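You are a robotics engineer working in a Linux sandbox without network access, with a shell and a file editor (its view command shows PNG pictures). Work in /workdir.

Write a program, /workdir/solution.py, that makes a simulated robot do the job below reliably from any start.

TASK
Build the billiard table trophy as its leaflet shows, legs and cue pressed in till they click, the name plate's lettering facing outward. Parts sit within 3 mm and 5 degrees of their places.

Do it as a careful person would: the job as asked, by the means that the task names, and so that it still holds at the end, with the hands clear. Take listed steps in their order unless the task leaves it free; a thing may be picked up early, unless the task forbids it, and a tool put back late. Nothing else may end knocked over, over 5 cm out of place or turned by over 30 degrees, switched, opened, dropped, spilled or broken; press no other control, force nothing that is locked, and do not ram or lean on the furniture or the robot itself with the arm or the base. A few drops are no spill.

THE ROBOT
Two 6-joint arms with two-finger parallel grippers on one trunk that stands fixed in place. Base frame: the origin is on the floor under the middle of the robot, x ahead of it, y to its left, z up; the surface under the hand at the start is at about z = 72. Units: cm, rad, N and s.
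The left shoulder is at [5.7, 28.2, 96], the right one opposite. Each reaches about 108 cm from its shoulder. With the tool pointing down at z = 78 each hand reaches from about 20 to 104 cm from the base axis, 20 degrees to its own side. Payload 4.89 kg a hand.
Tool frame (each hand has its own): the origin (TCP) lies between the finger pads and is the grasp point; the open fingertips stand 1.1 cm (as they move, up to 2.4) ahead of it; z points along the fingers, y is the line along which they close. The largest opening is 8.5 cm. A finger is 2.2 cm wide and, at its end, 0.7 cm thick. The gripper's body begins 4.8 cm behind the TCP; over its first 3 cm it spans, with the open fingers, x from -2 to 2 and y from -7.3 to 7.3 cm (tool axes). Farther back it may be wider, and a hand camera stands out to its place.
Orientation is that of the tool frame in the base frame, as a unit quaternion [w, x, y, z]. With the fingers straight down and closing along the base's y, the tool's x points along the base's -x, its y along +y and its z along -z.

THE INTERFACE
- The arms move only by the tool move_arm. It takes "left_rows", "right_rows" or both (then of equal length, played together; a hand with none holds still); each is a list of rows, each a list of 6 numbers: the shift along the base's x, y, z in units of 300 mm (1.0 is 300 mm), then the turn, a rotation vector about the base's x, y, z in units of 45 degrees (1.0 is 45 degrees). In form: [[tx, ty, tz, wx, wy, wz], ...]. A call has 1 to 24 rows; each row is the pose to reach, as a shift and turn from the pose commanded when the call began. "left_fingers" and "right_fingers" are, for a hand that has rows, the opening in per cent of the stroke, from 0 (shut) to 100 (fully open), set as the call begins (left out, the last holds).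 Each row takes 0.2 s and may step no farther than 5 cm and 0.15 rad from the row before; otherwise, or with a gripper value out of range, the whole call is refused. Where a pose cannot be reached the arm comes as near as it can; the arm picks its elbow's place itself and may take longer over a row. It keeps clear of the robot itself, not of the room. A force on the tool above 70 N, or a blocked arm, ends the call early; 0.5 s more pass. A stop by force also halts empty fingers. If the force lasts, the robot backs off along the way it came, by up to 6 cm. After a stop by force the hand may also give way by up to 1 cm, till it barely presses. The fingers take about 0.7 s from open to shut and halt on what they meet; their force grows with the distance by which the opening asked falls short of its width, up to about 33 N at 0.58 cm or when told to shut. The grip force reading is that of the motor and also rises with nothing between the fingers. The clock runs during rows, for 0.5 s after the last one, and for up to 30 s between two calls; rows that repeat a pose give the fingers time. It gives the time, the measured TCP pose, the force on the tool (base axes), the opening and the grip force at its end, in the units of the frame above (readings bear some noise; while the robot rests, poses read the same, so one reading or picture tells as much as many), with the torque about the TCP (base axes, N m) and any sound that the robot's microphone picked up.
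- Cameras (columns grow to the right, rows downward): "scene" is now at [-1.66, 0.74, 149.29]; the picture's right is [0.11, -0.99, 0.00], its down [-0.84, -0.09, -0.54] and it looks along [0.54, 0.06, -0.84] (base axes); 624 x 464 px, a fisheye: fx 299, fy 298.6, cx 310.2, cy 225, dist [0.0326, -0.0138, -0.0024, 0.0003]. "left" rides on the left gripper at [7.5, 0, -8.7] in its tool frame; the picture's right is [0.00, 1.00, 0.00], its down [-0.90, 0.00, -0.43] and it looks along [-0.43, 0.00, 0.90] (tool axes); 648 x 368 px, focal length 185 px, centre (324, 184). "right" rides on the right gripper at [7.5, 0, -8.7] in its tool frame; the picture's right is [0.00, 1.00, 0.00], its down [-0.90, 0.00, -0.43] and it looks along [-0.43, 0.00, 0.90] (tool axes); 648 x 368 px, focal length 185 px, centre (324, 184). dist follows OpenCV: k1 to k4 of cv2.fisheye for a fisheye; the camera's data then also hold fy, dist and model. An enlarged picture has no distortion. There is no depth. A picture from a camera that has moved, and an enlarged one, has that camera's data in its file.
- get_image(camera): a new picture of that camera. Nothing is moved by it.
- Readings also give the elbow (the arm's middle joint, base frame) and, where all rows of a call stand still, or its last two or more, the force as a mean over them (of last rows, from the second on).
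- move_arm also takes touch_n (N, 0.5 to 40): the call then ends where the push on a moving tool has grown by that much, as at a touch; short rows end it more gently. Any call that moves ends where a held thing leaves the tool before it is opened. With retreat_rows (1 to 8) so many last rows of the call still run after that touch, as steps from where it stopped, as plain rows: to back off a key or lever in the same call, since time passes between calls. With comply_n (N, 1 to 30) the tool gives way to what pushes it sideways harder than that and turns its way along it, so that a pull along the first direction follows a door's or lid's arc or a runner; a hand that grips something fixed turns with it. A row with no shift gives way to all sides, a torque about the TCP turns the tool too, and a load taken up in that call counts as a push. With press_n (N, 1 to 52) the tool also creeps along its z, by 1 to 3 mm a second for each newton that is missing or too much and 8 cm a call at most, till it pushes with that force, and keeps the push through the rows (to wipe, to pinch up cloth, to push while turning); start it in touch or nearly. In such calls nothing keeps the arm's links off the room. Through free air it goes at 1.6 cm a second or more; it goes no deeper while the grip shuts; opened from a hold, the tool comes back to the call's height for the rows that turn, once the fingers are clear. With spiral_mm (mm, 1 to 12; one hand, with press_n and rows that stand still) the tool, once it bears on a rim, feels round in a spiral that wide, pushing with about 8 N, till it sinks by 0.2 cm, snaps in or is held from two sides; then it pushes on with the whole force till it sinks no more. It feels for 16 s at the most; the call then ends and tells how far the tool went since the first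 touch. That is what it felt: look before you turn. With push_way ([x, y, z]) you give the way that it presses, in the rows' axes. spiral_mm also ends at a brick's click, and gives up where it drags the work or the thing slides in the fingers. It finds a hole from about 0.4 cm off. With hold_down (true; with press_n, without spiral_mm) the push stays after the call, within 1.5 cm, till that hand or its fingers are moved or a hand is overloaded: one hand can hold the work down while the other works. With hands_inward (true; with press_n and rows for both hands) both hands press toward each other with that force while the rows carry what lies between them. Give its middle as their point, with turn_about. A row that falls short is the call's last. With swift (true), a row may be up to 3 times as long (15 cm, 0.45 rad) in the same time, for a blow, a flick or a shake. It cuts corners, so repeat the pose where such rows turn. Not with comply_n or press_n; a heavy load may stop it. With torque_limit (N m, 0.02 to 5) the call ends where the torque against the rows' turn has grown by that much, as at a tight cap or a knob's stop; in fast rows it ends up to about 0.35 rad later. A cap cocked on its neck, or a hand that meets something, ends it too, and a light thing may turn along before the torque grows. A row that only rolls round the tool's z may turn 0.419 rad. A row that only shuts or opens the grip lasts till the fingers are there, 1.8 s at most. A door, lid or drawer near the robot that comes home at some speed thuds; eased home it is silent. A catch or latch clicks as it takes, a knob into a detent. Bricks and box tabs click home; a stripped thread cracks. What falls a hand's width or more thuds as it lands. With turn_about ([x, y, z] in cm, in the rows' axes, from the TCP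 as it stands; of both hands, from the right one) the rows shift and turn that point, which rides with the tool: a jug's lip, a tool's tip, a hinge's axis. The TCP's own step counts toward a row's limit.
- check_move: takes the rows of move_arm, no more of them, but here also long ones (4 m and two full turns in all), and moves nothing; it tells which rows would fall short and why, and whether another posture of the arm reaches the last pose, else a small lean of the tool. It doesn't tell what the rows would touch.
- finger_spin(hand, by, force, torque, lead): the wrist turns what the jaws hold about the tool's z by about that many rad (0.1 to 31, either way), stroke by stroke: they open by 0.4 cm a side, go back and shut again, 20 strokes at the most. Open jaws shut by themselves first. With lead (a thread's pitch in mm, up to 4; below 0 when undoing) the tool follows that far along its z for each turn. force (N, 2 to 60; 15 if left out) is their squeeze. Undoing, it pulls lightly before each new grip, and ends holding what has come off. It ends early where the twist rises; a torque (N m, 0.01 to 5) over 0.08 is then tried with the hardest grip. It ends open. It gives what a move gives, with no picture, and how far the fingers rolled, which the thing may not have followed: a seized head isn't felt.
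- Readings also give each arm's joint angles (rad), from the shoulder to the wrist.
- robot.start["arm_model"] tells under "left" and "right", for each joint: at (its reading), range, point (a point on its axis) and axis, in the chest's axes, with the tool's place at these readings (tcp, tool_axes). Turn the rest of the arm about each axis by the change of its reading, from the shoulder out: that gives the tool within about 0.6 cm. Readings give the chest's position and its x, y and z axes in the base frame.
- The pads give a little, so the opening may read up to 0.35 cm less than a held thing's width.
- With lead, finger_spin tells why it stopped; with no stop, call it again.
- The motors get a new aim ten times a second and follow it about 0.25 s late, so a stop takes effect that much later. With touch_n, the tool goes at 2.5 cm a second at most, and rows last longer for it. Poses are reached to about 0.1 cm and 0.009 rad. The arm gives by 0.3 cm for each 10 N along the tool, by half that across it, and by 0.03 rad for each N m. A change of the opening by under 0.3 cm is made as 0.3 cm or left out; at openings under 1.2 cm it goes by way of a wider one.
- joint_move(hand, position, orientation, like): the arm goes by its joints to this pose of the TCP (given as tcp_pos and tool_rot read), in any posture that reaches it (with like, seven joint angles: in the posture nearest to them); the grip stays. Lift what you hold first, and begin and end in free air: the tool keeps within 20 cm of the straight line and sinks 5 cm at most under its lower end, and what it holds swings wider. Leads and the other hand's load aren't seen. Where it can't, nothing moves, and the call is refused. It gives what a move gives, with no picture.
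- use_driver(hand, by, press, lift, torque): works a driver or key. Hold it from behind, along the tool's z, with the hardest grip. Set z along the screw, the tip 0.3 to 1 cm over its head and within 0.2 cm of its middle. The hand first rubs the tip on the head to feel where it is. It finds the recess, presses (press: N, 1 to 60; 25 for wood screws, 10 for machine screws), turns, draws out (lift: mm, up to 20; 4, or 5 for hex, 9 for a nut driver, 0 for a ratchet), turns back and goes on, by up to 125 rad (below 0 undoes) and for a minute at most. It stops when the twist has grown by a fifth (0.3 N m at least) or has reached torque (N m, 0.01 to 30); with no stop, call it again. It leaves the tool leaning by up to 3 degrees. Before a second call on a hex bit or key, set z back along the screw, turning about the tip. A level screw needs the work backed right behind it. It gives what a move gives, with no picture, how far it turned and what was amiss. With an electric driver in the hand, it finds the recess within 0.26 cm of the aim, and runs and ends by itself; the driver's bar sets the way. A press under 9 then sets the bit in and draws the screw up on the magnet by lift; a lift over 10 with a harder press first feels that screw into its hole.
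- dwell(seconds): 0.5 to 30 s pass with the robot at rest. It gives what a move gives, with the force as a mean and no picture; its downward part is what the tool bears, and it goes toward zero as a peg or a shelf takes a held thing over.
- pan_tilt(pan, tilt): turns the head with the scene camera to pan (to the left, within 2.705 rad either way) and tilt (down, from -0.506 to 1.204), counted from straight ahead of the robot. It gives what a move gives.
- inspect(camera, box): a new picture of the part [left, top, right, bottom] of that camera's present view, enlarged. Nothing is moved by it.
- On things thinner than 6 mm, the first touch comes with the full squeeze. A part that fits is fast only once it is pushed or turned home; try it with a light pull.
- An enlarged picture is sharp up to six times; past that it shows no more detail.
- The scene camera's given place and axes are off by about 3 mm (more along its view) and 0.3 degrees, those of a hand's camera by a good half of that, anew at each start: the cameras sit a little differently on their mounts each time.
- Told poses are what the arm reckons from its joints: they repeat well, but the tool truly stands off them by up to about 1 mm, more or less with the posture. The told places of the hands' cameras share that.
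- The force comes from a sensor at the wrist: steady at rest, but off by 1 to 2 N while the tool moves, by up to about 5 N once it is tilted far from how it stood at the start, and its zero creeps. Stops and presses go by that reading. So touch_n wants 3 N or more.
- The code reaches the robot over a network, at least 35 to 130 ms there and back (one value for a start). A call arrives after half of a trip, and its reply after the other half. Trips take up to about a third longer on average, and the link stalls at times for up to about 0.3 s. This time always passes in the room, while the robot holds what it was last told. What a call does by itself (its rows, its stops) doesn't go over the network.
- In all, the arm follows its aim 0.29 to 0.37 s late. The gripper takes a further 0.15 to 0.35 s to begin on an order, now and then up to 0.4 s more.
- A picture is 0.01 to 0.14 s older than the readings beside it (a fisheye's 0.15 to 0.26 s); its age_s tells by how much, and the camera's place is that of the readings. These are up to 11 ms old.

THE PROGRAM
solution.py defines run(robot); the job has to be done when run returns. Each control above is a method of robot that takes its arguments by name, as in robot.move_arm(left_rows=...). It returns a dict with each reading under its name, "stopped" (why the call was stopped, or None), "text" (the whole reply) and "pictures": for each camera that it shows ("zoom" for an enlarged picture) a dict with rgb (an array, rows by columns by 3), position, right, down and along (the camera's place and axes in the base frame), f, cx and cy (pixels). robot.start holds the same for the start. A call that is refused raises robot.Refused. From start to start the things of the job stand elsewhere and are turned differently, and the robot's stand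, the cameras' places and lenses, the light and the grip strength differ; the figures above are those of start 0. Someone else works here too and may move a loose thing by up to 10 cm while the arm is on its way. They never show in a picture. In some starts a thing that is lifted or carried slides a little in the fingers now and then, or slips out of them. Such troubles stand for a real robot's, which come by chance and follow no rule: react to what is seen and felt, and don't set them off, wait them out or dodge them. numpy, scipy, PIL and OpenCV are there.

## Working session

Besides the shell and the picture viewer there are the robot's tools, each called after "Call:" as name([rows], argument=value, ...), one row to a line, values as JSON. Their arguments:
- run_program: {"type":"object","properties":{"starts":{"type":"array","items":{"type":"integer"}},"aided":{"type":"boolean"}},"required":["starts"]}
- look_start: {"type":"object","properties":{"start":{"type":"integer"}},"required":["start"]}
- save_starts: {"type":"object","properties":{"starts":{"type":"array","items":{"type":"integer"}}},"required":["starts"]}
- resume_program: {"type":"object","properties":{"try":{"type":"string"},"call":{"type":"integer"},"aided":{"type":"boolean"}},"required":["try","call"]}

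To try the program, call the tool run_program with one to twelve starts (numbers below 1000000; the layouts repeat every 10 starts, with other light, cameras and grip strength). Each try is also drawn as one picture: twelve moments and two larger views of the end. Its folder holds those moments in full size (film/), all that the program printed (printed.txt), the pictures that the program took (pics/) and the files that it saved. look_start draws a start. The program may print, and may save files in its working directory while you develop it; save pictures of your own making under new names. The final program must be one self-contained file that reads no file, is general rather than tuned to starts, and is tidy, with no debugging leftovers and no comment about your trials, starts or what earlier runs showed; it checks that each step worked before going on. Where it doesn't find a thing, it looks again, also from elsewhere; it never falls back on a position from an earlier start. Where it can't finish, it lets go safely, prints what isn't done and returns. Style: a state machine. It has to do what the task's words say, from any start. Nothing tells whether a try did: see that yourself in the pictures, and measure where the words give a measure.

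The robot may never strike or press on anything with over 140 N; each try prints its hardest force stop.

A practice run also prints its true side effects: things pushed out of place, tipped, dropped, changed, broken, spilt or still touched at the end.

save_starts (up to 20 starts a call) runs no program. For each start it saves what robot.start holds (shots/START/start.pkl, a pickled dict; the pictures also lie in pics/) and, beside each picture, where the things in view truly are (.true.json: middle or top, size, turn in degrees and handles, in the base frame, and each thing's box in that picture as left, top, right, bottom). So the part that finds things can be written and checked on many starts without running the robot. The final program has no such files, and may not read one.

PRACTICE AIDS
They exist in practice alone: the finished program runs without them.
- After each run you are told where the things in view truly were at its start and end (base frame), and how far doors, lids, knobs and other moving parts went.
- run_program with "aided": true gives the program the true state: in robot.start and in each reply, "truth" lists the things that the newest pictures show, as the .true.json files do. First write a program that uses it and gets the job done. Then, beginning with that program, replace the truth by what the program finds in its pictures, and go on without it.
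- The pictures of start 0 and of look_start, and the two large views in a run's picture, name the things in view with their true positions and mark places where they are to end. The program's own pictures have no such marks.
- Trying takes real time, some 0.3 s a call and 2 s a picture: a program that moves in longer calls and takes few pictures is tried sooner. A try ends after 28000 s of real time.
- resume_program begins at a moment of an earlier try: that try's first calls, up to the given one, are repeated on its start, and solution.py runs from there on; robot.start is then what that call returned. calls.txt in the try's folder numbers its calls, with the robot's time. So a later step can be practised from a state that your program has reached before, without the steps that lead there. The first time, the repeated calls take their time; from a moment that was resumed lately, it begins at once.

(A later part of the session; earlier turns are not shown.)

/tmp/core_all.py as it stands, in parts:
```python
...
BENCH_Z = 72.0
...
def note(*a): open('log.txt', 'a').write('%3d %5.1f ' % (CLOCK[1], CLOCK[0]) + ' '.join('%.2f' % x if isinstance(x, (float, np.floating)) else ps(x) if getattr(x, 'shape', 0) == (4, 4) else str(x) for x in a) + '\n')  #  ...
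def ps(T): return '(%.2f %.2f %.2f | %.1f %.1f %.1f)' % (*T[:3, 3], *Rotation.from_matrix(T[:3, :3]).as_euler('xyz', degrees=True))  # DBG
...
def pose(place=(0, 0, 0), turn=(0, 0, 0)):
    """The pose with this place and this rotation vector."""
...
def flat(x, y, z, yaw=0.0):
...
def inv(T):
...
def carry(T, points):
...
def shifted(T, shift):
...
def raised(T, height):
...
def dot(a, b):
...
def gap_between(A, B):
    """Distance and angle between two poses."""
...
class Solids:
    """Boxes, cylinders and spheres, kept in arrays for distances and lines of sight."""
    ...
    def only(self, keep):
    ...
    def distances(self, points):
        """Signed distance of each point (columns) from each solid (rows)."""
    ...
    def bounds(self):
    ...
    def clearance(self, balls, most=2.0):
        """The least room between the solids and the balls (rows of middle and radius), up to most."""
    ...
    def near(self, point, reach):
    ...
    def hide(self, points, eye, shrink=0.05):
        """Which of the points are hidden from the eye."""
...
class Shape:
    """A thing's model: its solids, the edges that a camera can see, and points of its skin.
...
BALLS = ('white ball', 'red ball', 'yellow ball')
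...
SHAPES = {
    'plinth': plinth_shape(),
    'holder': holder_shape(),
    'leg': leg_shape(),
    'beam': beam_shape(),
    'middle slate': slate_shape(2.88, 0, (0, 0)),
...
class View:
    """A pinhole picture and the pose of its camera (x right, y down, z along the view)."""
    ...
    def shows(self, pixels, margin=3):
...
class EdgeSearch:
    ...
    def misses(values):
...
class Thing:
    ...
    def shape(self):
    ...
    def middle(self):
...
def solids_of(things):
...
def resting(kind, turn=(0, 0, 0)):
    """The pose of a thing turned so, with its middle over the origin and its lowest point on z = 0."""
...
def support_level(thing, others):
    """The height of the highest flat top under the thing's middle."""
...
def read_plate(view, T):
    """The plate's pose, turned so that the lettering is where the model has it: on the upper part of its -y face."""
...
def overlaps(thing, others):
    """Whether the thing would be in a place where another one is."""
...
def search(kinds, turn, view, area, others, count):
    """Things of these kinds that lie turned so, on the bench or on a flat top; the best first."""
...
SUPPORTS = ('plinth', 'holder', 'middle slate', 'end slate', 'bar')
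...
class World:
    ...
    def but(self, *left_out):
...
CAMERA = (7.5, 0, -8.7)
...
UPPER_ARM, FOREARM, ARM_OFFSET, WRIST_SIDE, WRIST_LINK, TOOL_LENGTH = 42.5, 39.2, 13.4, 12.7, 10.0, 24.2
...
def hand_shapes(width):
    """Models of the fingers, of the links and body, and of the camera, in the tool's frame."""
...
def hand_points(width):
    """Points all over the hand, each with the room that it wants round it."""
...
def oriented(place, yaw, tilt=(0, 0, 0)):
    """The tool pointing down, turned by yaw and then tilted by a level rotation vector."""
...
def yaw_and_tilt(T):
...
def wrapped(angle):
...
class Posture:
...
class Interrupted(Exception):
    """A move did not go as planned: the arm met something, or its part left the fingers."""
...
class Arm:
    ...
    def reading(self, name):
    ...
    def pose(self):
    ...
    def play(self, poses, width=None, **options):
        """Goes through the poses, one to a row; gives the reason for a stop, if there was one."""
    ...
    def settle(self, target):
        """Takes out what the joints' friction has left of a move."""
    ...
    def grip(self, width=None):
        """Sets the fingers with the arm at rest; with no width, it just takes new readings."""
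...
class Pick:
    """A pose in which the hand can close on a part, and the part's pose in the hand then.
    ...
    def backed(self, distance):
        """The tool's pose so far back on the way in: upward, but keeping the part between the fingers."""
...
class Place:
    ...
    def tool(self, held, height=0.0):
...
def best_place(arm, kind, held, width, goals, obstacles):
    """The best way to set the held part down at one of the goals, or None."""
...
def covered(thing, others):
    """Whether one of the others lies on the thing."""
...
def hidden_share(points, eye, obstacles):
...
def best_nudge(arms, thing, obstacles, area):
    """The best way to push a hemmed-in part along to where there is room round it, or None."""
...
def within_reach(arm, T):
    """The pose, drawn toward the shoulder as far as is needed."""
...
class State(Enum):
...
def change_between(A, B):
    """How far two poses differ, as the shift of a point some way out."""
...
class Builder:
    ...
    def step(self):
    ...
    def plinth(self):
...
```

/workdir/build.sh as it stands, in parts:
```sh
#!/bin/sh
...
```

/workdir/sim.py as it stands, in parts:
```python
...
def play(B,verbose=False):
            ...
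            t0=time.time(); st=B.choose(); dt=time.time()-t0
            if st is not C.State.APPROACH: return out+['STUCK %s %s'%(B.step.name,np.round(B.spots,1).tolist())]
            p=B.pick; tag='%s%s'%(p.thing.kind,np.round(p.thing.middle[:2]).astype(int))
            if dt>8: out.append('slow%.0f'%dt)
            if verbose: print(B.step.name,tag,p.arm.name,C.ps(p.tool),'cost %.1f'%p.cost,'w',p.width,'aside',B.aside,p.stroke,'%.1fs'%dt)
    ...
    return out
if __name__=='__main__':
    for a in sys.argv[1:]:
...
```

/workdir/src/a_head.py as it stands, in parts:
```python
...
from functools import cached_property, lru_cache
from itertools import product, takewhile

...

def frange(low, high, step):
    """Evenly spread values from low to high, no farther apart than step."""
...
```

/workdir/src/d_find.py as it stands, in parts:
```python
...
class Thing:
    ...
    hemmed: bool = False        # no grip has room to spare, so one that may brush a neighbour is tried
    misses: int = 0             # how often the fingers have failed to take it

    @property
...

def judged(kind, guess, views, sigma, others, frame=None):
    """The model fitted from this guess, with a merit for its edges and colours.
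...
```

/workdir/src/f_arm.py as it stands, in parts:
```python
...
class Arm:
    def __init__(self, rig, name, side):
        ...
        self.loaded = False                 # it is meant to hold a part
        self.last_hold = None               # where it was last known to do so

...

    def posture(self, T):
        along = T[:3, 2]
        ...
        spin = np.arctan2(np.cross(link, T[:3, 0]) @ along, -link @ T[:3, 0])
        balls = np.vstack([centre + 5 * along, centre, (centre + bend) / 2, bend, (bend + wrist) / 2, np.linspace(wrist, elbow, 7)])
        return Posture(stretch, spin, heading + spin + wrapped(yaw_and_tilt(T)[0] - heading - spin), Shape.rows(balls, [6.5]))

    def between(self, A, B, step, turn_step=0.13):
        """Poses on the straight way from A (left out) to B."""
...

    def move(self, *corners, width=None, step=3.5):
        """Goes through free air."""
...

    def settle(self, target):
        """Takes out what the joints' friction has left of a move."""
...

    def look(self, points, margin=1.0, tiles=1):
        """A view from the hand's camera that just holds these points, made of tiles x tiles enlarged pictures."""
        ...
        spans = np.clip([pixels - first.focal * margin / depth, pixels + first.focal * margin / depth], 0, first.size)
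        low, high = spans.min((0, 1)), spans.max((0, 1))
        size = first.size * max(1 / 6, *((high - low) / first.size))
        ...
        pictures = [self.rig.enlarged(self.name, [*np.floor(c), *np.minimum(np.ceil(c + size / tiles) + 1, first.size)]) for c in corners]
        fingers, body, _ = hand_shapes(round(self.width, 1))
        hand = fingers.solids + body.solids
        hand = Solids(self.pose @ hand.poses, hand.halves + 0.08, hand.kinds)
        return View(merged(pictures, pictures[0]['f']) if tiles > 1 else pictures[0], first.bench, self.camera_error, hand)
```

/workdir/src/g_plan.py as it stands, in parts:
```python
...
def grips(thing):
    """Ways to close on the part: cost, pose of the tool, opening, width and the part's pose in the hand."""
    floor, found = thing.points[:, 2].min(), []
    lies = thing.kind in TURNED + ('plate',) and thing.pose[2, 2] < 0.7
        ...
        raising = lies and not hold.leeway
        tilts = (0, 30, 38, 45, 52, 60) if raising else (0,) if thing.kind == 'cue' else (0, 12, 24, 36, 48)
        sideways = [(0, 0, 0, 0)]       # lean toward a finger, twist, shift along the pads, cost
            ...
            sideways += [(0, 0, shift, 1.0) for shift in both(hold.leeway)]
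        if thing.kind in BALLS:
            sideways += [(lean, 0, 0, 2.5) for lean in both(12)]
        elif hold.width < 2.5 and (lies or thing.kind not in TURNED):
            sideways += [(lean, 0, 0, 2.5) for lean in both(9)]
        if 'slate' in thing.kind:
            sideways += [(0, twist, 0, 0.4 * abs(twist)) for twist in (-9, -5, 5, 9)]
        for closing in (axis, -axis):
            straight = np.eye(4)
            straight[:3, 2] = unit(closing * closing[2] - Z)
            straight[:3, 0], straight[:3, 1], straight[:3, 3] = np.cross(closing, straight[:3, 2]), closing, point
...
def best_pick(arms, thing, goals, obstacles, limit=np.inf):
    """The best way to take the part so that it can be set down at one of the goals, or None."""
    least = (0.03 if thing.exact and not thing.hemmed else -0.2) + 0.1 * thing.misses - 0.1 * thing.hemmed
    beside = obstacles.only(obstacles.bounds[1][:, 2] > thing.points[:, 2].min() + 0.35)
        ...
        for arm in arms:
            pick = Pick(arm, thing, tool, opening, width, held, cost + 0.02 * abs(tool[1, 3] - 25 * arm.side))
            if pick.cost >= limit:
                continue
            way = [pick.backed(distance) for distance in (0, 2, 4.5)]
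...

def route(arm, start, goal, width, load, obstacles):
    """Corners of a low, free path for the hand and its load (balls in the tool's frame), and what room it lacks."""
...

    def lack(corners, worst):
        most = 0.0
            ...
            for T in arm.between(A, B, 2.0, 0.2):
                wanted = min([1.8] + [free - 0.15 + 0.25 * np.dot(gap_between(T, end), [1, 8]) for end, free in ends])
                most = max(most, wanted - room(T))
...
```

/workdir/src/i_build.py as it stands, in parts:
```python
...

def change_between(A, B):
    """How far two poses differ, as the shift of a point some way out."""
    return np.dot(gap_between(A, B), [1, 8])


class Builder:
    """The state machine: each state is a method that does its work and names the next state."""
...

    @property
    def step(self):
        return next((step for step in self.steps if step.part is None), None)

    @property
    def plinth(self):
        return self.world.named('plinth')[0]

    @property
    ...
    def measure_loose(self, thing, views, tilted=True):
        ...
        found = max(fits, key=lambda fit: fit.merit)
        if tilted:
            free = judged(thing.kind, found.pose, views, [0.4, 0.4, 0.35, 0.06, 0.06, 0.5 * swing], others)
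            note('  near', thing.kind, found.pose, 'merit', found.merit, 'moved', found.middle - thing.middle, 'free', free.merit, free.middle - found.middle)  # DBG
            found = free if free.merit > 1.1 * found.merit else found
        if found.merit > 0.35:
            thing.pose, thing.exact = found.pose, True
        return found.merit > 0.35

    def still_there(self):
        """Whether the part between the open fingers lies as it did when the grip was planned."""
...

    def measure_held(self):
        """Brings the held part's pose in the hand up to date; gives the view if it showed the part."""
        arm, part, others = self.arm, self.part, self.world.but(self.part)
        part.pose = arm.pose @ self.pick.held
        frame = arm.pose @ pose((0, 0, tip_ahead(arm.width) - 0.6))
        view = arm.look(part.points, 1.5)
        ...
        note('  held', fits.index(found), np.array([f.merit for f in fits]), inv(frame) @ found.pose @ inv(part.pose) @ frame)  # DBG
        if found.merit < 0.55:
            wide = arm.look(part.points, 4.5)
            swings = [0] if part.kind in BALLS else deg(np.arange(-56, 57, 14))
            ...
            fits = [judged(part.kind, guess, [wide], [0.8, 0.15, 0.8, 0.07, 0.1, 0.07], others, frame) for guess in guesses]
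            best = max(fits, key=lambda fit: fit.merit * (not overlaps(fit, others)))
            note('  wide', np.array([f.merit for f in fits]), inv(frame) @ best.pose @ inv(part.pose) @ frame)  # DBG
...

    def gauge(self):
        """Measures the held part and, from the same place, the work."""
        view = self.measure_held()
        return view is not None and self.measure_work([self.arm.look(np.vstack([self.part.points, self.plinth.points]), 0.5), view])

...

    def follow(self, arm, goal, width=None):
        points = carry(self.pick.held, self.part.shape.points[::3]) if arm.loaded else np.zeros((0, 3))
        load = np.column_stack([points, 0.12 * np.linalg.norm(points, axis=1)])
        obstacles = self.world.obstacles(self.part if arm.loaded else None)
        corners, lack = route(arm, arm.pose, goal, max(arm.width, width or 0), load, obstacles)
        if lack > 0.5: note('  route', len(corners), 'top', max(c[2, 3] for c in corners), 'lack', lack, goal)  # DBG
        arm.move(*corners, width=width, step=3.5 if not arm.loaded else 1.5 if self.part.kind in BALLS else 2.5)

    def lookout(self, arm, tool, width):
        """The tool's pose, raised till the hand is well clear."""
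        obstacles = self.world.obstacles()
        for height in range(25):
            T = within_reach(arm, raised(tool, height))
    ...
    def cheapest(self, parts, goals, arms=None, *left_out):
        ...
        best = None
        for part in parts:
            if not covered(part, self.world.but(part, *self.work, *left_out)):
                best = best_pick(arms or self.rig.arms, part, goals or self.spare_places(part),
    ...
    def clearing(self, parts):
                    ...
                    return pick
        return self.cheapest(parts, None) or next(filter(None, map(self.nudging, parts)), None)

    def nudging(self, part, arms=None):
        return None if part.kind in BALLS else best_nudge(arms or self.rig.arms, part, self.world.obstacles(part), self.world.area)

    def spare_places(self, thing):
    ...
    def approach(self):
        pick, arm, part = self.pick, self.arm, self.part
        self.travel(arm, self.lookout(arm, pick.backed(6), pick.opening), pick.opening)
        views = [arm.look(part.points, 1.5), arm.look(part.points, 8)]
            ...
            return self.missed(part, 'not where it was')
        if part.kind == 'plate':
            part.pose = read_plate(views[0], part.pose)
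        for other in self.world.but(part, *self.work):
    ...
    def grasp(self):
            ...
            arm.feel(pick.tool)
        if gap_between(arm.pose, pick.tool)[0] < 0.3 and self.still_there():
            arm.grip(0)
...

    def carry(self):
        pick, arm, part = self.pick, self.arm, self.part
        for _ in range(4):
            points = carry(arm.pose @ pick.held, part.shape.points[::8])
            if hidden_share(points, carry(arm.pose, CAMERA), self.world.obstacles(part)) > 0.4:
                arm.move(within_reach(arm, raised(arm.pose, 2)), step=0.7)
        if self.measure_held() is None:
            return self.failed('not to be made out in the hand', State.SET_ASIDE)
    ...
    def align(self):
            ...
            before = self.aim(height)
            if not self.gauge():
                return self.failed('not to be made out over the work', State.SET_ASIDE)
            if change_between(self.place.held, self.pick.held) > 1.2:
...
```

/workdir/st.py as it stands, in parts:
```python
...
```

View /tmp/m.png

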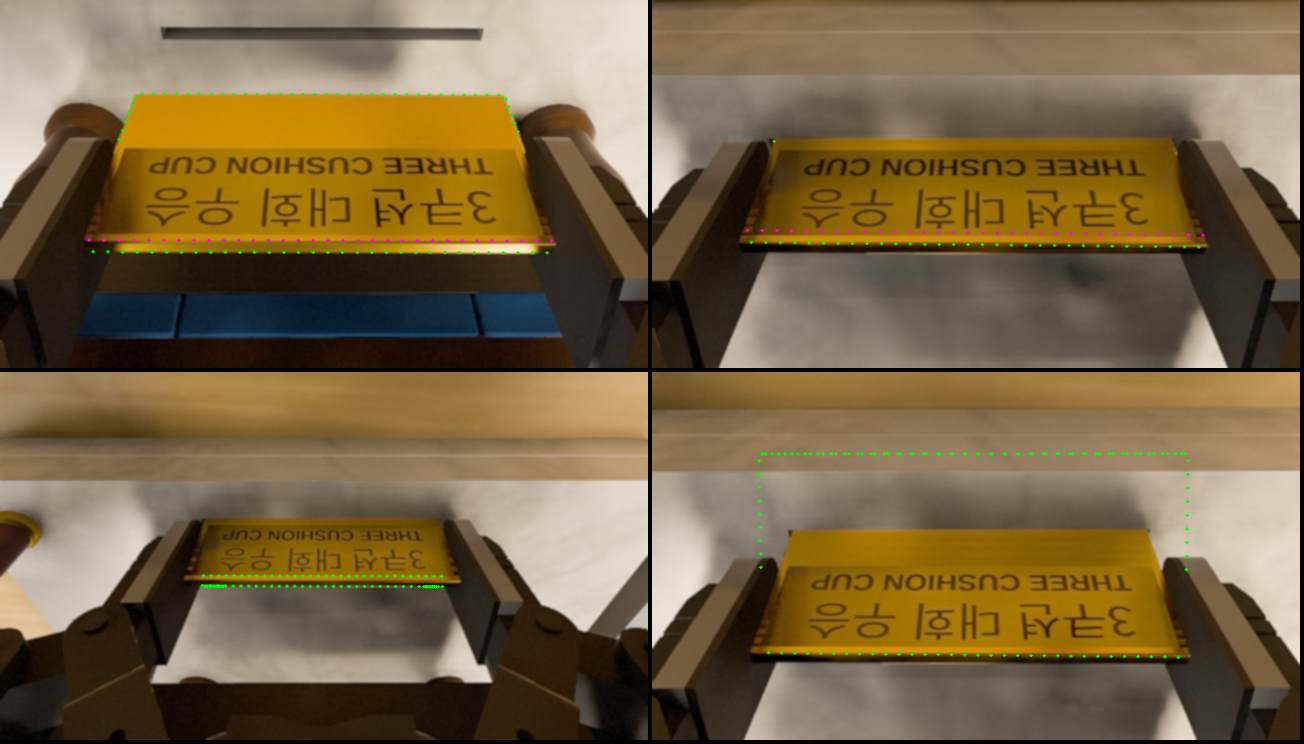

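```bash
cd /workdir; cat > e4.py <<'EOF'
from ed import *
# --- arm links
between('f',"        balls = np.vstack([centre + 5 * along","    def between(self",'''        joints = [centre + 5 * along, centre - 2 * along, bend - link, wrist + 2 * self.side * across]
        balls = np.vstack([joints, np.linspace(centre, bend, 3), np.linspace(bend, wrist, 4)[1:], np.linspace(wrist, elbow, 10)[1:]])
        return Posture(stretch, spin, heading + spin + wrapped(yaw_and_tilt(T)[0] - heading - spin), Shape.rows(balls, [5.2]))

''')
sub('g',"tilts = (0, 30, 38, 45, 52, 60) if raising","tilts = (0, 12, 22, 30, 38, 45, 52, 60) if raising")
# --- misses belong to the arm
sub('d',"    misses: int = 0             # how often the fingers have failed to take it\n","")
sub('f',"        self.last_hold = None ","        self.misses = []                    # grips that have failed since the last good one\n        self.last_hold = None ")
sub('g',"least = (0.03 if thing.exact and not thing.hemmed else -0.2) + 0.1 * thing.misses - 0.1 * thing.hemmed","least = -0.3 if thing.hemmed else 0.03 if thing.exact else -0.2")
sub('g',"""            pick = Pick(arm, thing, tool, opening, width, held, cost + 0.02 * abs(tool[1, 3] - 25 * arm.side))
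            if pick.cost >= limit:
""","""            blame = sum(max(0, 1 - change_between(tool, miss) / 5) for miss in arm.misses)
            pick = Pick(arm, thing, tool, opening, width, held, cost + 4 * blame + 0.02 * abs(tool[1, 3] - 25 * arm.side))
            if pick.cost >= limit or blame > 1.2:
""")
between('i',"def change_between(A, B):","class Builder","")
sub('a',"def frange(",'''def change_between(A, B):
    """How far two poses differ, as the shift of a point some way out."""
    return np.dot(gap_between(A, B), [1, 8])


def frange(''')
sub('g',"0.25 * np.dot(gap_between(T, end), [1, 8])","0.25 * change_between(T, end)")
sub('g',"    floor, found = thing.points[:, 2].min(), []","    floor, found = max(thing.points[:, 2].min(), BENCH_Z), []")
between('i',"        if gap_between(arm.pose, pick.tool)[0] < 0.3 and self.still_there():","    def carry(self)",'''        there = gap_between(arm.pose, pick.tool)[0] < 0.3
        moved = there and not self.still_there()
        if there and not moved:
            arm.grip(0)
            note('  down', inv(pick.tool) @ arm.pose, 'width', arm.width, pick.width, arm.reading('grasp_force'), arm.reading('ft_force'))  # DBG
            if arm.holding and abs(arm.width - pick.width) < 0.3:
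                pick.held = shifted(pick.held, -(inv(pick.tool) @ arm.pose)[:3, 3] * [1, 0, 1])
                self.spots, self.tries, self.step.home, arm.loaded, arm.misses = [], 0, False, True, []
                arm.move(raised(arm.pose, 2.7), step=0.5)
                return State.SET_ASIDE if self.aside else State.CARRY
            arm.grip(pick.opening)
        note('  short', inv(pick.tool) @ arm.pose)  # DBG
        arm.move(pick.backed(2), pick.backed(4.5), step=1.0)
        arm.misses.append(pick.tool)
        return self.failed('it has been moved' if moved else 'no grip', State.APPROACH)

''')
# --- routes: both openings, and care in tight places
between('g',"def route(arm, start","    def lack(corners",'''def room_for(arm, T, load, obstacles):
    """The room round the arm and its load (balls in the tool's frame); over the bench, some is kept for things not known."""
    posture = arm.posture(T)
    balls = np.vstack([np.column_stack([carry(T, load[:, :3]), load[:, 3]]), posture.links])
    return obstacles.clearance(balls), (balls[:, 2] - balls[:, 3]).min() - BENCH_Z - 2.4, 20 * (UPPER_ARM + FOREARM - 0.3 - posture.stretch)


def route(arm, start, goal, load, obstacles):
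    """Corners of a low, free path for the arm and its load, and what room it lacks."""
    def room(T):
        return min(room_for(arm, T, load, obstacles))

''')
between('i',"    def follow(self","    def lookout(",'''    def follow(self, arm, goal, width=None):
        points = carry(self.pick.held, self.part.shape.points[::3]) if arm.loaded else np.zeros((0, 3))
        widths = [arm.width] if width is None else frange(arm.width, width, 3.0)
        load = np.vstack([hand_points(w) for w in set(np.round(widths, 1))] + [np.column_stack([points, 0.12 * np.linalg.norm(points, axis=1)])])
        obstacles = self.world.obstacles(self.part if arm.loaded else None)
        corners, lack = route(arm, arm.pose, goal, load, obstacles)
        if lack > 0.5: note('  route', len(corners), 'top', max(c[2, 3] for c in corners), 'lack', lack, goal)  # DBG
        poses = arm.through(corners, 3.5 if not arm.loaded else 1.5 if self.part.kind in BALLS else 2.5)
        for tight, rows in groupby(poses, lambda T: room_for(arm, T, load, obstacles)[0] < 0.6):
            arm.go(list(rows), width, **({'touch_n': 8.0} if tight else {}))

''')
between('f',"    def move(self, *corners","    def settle(",'''    def through(self, corners, step):
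        poses = []
        for A, B in zip([self.pose, *corners], corners):
            poses += self.between(A, B, step) + [B]
        return poses

    def go(self, poses, width=None, **options):
        if self.play(poses, width, **options):
            raise Interrupted('the arm was stopped on its way')

    def move(self, *corners, width=None, step=3.5):
        """Goes through free air."""
        self.go(self.through(corners, step), width)

''')
sub('a',"import product, takewhile","import groupby, product, takewhile")
# --- clearing
between('i',"        for part in parts:\n            points = np.vstack([part.points, Thing","        return self.cheapest(parts, None)",'''        for count, part in product((1, 2, 4), parts):
            points = np.vstack([part.points, Thing(part.kind, self.goal).points])
            others = [other for other in self.loose() if other is not part and other.kind not in ('cue', 'plate')]
            others = sorted(others, key=lambda other: other.solids.distances(points).min())[:4]
            for group in [[other] for other in others] if count == 1 else [others[:count]]:
                pick = self.cheapest([part], [self.goal], None, *group) and self.cheapest(group, None)
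                if pick:
                    return pick
''')
sub('i',"""    def nudging(self, part, arms=None):
        return None if part.kind in BALLS else best_nudge(arms or self.rig.arms, part, self.world.obstacles(part), self.world.area)
""","""    def nudging(self, part, arms=None):
        return None if part.kind in BALLS else best_nudge(arms or self.rig.arms, part, self.world.obstacles(part), self.world.area)
""")
# --- measuring
between('i',"        if tilted:\n            free = judged","        if found.merit > 0.35:\n            thing.pose",'''        if thing.kind in BALLS:
            found.pose = ball_at_rest(found, views[0].eye, self.world.obstacles(thing))
        elif tilted:
            free = judged(thing.kind, found.pose, views, [0.4, 0.4, 0.35, 0.06, 0.06, 0.5 * swing], others)
            note('  near', thing.kind, found.pose, 'merit', found.merit, 'moved', found.middle - thing.middle, 'free', free.merit, free.middle - found.middle)  # DBG
            propped = solids_of(others).clearance(Shape.rows(free.points, [0])) < 0.4
            found = free if free.merit > (1.1 if propped else 1.4) * found.merit else found
        if thing.kind in BALLS: note('  near', thing.kind, found.pose, 'merit', found.merit, 'moved', found.middle - thing.middle)  # DBG
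''')
sub('d',"def judged(",'''def ball_at_rest(ball, eye, obstacles):
    """The ball's pose, moved along the line of sight to the level at which it neither floats nor sinks in."""
    toward = eye - ball.middle
    levels = BENCH_Z + ball.shape.radius + np.array([0] + [SHAPES[kind].high[2] for kind in SUPPORTS])
    places = ball.middle + np.outer(np.append(0, levels - ball.middle[2]) / toward[2], toward)
    misfits = np.abs(obstacles.distances(places).min(0) - ball.shape.radius)
    return ball.pose if misfits[0] < 0.35 else pose(places[misfits.argmin()])


def judged(''')
between('i',"        self.travel(arm, self.lookout(arm, pick.backed(6)","        if part.kind == 'plate':\n            part.pose = read_plate(views",'''        if pick.stroke is None:
            self.travel(arm, self.lookout(arm, pick.backed(6), pick.opening), pick.opening)
        if pick.stroke is not None or self.visible(part) < 0.4:
            self.view_from_above(arm, part.middle, 10)
        views = [arm.look(part.points, 1.5), arm.look(part.points, 8)]
        if not self.measure_loose(part, views[:1]):
            self.world.refuted.append(part)
            return self.missed(part, 'not where it was')
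''')
sub('i',"    def still_there(self):",'''    def visible(self, thing):
        """The share of the thing that the working hand's camera has in sight."""
        arm, points = self.arm, thing.points[::8]
        hidden = (self.world.obstacles(thing).near(thing.middle, 25) + arm.solids).hide(points, carry(arm.pose, CAMERA))
        return np.mean(~hidden & arm.first_view.shows(arm.pixels(points)[0]))

    def still_there(self):''')
between('i',"        for _ in range(4):\n            points = carry(arm.pose @ pick.held","        if self.measure_held() is None",'''        for _ in range(4):
            part.pose = arm.pose @ pick.held
            if hidden_share(part.points[::8], carry(arm.pose, CAMERA), self.world.obstacles(part)) > 0.4:
                arm.move(within_reach(arm, raised(arm.pose, 2)), step=0.7)
''')
between('f',"    def look(self","        low, high = spans",'''    def pixels(self, points):
        """Where the hand's camera has these points, and how far ahead of it they are."""
        seen = carry(inv(self.pose @ self.mount), points)
        depth = np.maximum(seen[:, 2:], 3)
        return self.first_view.centre + self.first_view.focal * seen[:, :2] / depth, depth

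    def look(self, points, margin=1.0, tiles=1):
        """A view from the hand's camera that just holds these points, made of tiles x tiles enlarged pictures."""
        first, (pixels, depth) = self.first_view, self.pixels(points)
        spans = np.clip([pixels - first.focal * margin / depth, pixels + first.focal * margin / depth], 0, first.size)
''')
between('f',"        fingers, body, _ = hand_shapes(round(self.width, 1))","        return View(merged","")
sub('f',"first.bench, self.camera_error, hand)","first.bench, self.camera_error, self.solids)")
sub('f',"    def posture(self, T):",'''    @property
    def solids(self):
        """The parts of the hand that may hide something from its camera."""
        fingers, body, _ = hand_shapes(round(self.width, 1))
        hand = fingers.solids + body.solids
        return Solids(self.pose @ hand.poses, hand.halves + 0.08, hand.kinds)

    def posture(self, T):''')
sub('i',"    def measure_held(self):","    def measure_held(self, swung=True):")
sub('i','''gives the view if it showed the part."""''','''gives the view if it showed the part.

        With swung, a part that fits badly is also sought as turned far round between the pads.
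        """''')
sub('i',"        if found.merit < 0.55:\n            wide","        if found.merit < 0.55 and swung:\n            wide")
sub('i',"best = max(fits, key=lambda fit: fit.merit * (not overlaps(fit, others)))","best = max(fits, key=lambda fit: fit.merit * (not overlaps(fit, others)) * (1 - 0.2 * gap_between(fit.pose, part.pose)[1]))")
sub('i',"    def gauge(self):","    def gauge(self, swung=True):")
sub('i',"        view = self.measure_held()\n","        view = self.measure_held(swung)\n")
sub('i',"        self.gauge()\n        note('  gauged'","        self.gauge(swung=False)\n        note('  gauged'")
EOF
PYTHONPATH=. python3 e4.py && ./build.sh; cat > t23.py <<'EOF'
from t21 import *
for run,call in [a.split(':') for a in sys.argv[1:]]:
    B=builder(run,int(call)); B.failed=lambda why,state:state
    t0=time.time()
    for i in range(3):
        st=B.choose()
        if st is not C.State.CHOOSE: break
    p=B.pick
    print(run,st,B.aside,'%.1fs'%(time.time()-t0), p and (p.arm.name,p.thing.kind,p.thing.hemmed,C.ps(p.tool),round(p.cost,1),p.opening,p.stroke))
EOF
python3 t23.py 020_start14:169 020_start14:190 020_start13:380 020_start13:462 020_start10:540
```

```text
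2191 solution.py
020_start14 State.APPROACH True 5.0s ('left', 'leg', False, '(103.80 28.17 74.98 | 180.0 -22.0 -39.7)', np.float64(3.4), 3.17, None)
020_start14 State.APPROACH True 5.1s ('left', 'leg', False, '(104.48 29.86 74.97 | 180.0 -22.0 -32.6)', np.float64(3.5), 3.17, None)
020_start13 State.APPROACH True 9.7s ('left', 'red ball', False, '(85.98 11.60 75.85 | 180.0 0.0 90.0)', np.float64(0.8), 3.1, None)
020_start13 State.APPROACH True 4.0s ('left', 'red ball', False, '(83.98 12.41 75.87 | 180.0 0.0 90.0)', np.float64(0.8), 3.1, None)
020_start10 State.APPROACH False 2.1s ('left', 'red ball', False, '(91.35 61.03 74.89 | 180.0 12.0 -45.0)', np.float64(8.2), 3.1, None)
```

```bash
cd /workdir; cat > mc.py <<'EOF'
"""mc.py first last: planner dry runs in which 'someone' moves the wanted part by up to 10 cm"""
from sim import *
def displace(B,t,rng):
    others=B.world.but(t)
    for _ in range(40):
        a,r=rng.uniform(0,7),rng.uniform(3,10); rest=C.resting(t.kind,C.LYING if t.kind=='leg' else C.UPRIGHT)
        n=C.Thing(t.kind,C.flat(t.middle[0]+r*np.cos(a),t.middle[1]+r*np.sin(a),72,rng.uniform(-np.pi,np.pi))@rest)
        if (n.points[:,:2]>B.world.area[0]+2).all() and n.middle[0]<105 and C.solids_of(others).clearance(C.Shape.rows(np.vstack([n.points,n.points+3*C.Z,n.points+9*C.Z]),[0]))>0.3:
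            t.pose=n.pose; return True
def lacks(B,p):
    arm=p.arm; ob=B.world.obstacles(); hp=C.hand_points(round(p.opening,1))
    look=B.lookout(arm,p.backed(6),p.opening)
    a=C.route(arm,C.oriented(B.plinth.middle+18*C.Z,0),look,np.vstack([hp,C.hand_points(8.5)]),ob)
    b=C.route(arm,look,p.backed(4.5),hp,ob); out=[(C.oriented(B.plinth.middle+18*C.Z,0),a[0],hp,ob),(look,b[0],hp,ob)]
    if p.stroke is None:
        ob=B.world.obstacles(p.thing); pl=C.best_place(arm,p.thing.kind,p.held,p.width,B.spare_places(p.thing) if B.aside else [B.goal],ob)
        pts=C.carry(p.held,p.thing.shape.points[::3]); load=np.vstack([C.hand_points(round(p.width,1)),np.column_stack([pts,0.12*np.linalg.norm(pts,axis=1)])])
        s=C.raised(p.tool,2.7); c=C.route(arm,s,pl.tool(p.held,B.step.entry+2.5),load,ob); out.append((p.tool,[s]+c[0],np.vstack([C.hand_points(round(p.width,1))]),ob))
    res=[]
    for s,cs,load,ob in out:
        ob=ob.only(ob.bounds[1][:,2]>73)
        res.append(min(C.room_for(arm,T,load,ob)[0] for A,D in zip([s]+cs,cs) for T in arm.between(A,D,1.0,0.1)))
    return res
def go(s,seed):
    B=make(s,0); rng=np.random.default_rng(seed); out=[]; B.failed=lambda why,state:state; moves=0
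    while B.step:
        todo=rng.random()<0.5 and B.step.kind not in('cue','plate')
        for attempt in range(8):
            things=list(B.world.things); t0=time.time(); st=B.choose(); dt=time.time()-t0
            if st is C.State.CHOOSE: continue
            if st is not C.State.APPROACH:
                B.world.things=things; pickle.dump((B.world.area,[(t.kind,t.pose) for t in things],[things.index(x.part) if x.part else None for x in B.steps]),open(f'/tmp/stuck_{seed}_{B.steps.index(B.step)}.pkl','wb'))
                out.append('STUCK %s %s'%(B.step.name,np.round(B.spots,0)[:,:2].tolist())); t=B.loose(B.step.kind)[0]; t.pose=B.goal; B.step.part=t; break
            p=B.pick; tag='%s%s'%(p.thing.kind,np.round(p.thing.middle[:2]).astype(int))
            if todo:
                todo=False
                if C.support_level(p.thing,B.world.things)<72.5 and not C.covered(p.thing,B.world.but(p.thing)) and displace(B,p.thing,rng): moves+=1; continue
            if dt>30: out.append('slow%.0f'%dt)
            if p.thing.hemmed: out.append('hemmed '+tag)
            L=lacks(B,p)
            if min(L)<-0.05: out.append('ROUTE %s %s'%(tag,np.round(L,1)))
            if p.stroke is not None: p.thing.pose=C.shifted(p.thing.pose,p.stroke); p.thing.hemmed=False; out.append('nudge')
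            elif B.aside: p.thing.pose=C.best_place(p.arm,p.thing.kind,p.held,p.width,B.spare_places(p.thing),B.world.obstacles(p.thing)).goal; p.thing.hemmed=False
            else: p.thing.pose=B.goal; B.step.part=p.thing; break
        else:
            out.append('LOOP '+B.step.name); t=B.loose(B.step.kind)[0]; t.pose=B.goal; B.step.part=t
    return moves,out
def stuck(seed,k):
    B=make(0,0); B.world.area,th,parts=pickle.load(open(f'/tmp/stuck_{seed}_{k}.pkl','rb')); B.world.things=[C.Thing(a,b,0.9,1.0,True) for a,b in th]
    for s,i in zip(B.steps,parts): s.part=None if i is None else B.world.things[i]
    return B
if __name__=='__main__':
    for seed in range(int(sys.argv[1]),int(sys.argv[2])):
        t0=time.time(); m,out=go(seed%10,seed); print(seed,m,'; '.join(out),'(%.0fs)'%(time.time()-t0),flush=True)
EOF
export OMP_NUM_THREADS=1 OPENBLAS_NUM_THREADS=1; nohup python3 mc.py 0 20 > /tmp/mc1.txt 2>&1 &
nohup python3 mc.py 20 40 > /tmp/mc2.txt 2>&1 &
sleep 240; cat /tmp/mc1.txt /tmp/mc2.txt
```

```text
0 4  (30s)
1 7  (57s)
2 8  (51s)
3 8  (42s)
20 7  (34s)
21 6  (89s)
22 7  (44s)
23 6  (41s)
```

```bash
cd /workdir; cat /tmp/mc1.txt /tmp/mc2.txt
```

```text
0 4  (30s)
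1 7  (57s)
2 8  (51s)
3 8  (42s)
4 9 hemmed leg[97 36]; hemmed end slate[90 12] (63s)
5 7  (34s)
6 5  (43s)
7 6  (89s)
8 8  (41s)
20 7  (34s)
21 6  (89s)
22 7  (44s)
23 6  (41s)
24 7 hemmed leg[94 27] (39s)
25 9 nudge (28s)
26 10  (53s)
27 6  (92s)
28 5  (25s)
29 4  (39s)
```

```bash
cd /workdir; ls; wc -l src/*; tail -30 /tmp/mc1.txt; tail -30 /tmp/mc2.txt; ps aux | grep python | head
```

```text
__pycache__
build.sh
dbg.py
devlib.py
e1.py
e2.py
e3.py
e4.py
ed.py
exp.py
faults
gmm.py
mc.py
montage.py
odd.py
ov.py
pics
pv.py
resume.py
resume.txt
runs
shapefit.py
shots
sim.py
solution.py
src
st.py
start0
t1.py
t10.py
t11.py
t12.py
t13.py
t14.py
t15.py
t16.py
t17.py
t18.py
t19.py
t2.py
t20.py
t21.py
t22.py
t23.py
t24.py
t25.py
t3.py
t4.py
t5.py
t6.py
t7.py
t8.py
t9.py
t9.sh
train.py
v
xlib.py
    92 src/a_head.py
   336 src/b_shapes.py
   288 src/c_vision.py
   201 src/d_find.py
    86 src/e_world.py
   235 src/f_arm.py
   317 src/g_plan.py
    50 src/h_steps.py
   586 src/i_build.py
  2191 total
0 4  (30s)
1 7  (57s)
2 8  (51s)
3 8  (42s)
4 9 hemmed leg[97 36]; hemmed end slate[90 12] (63s)
5 7  (34s)
6 5  (43s)
7 6  (89s)
8 8  (41s)
9 7  (40s)
10 5  (29s)
11 9  (48s)
12 5  (21s)
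13 5  (33s)
14 6 hemmed leg[94 27] (34s)
15 8  (19s)
16 7  (27s)
17 7  (69s)
18 6  (24s)
19 10 nudge; hemmed end slate[99 12] (59s)
20 7  (34s)
21 6  (89s)
22 7  (44s)
23 6  (41s)
24 7 hemmed leg[94 27] (39s)
25 9 nudge (28s)
26 10  (53s)
27 6  (92s)
28 5  (25s)
29 4  (39s)
30 6  (31s)
31 7  (67s)
32 7  (32s)
33 7  (37s)
34 9 hemmed leg[94 27] (41s)
35 7  (16s)
36 7  (27s)
37 11  (60s)
38 7  (34s)
39 9 nudge (44s)
agent     7445  0.0  0.0   4320  2652 ?        S    17:32   0:00 grep python
```

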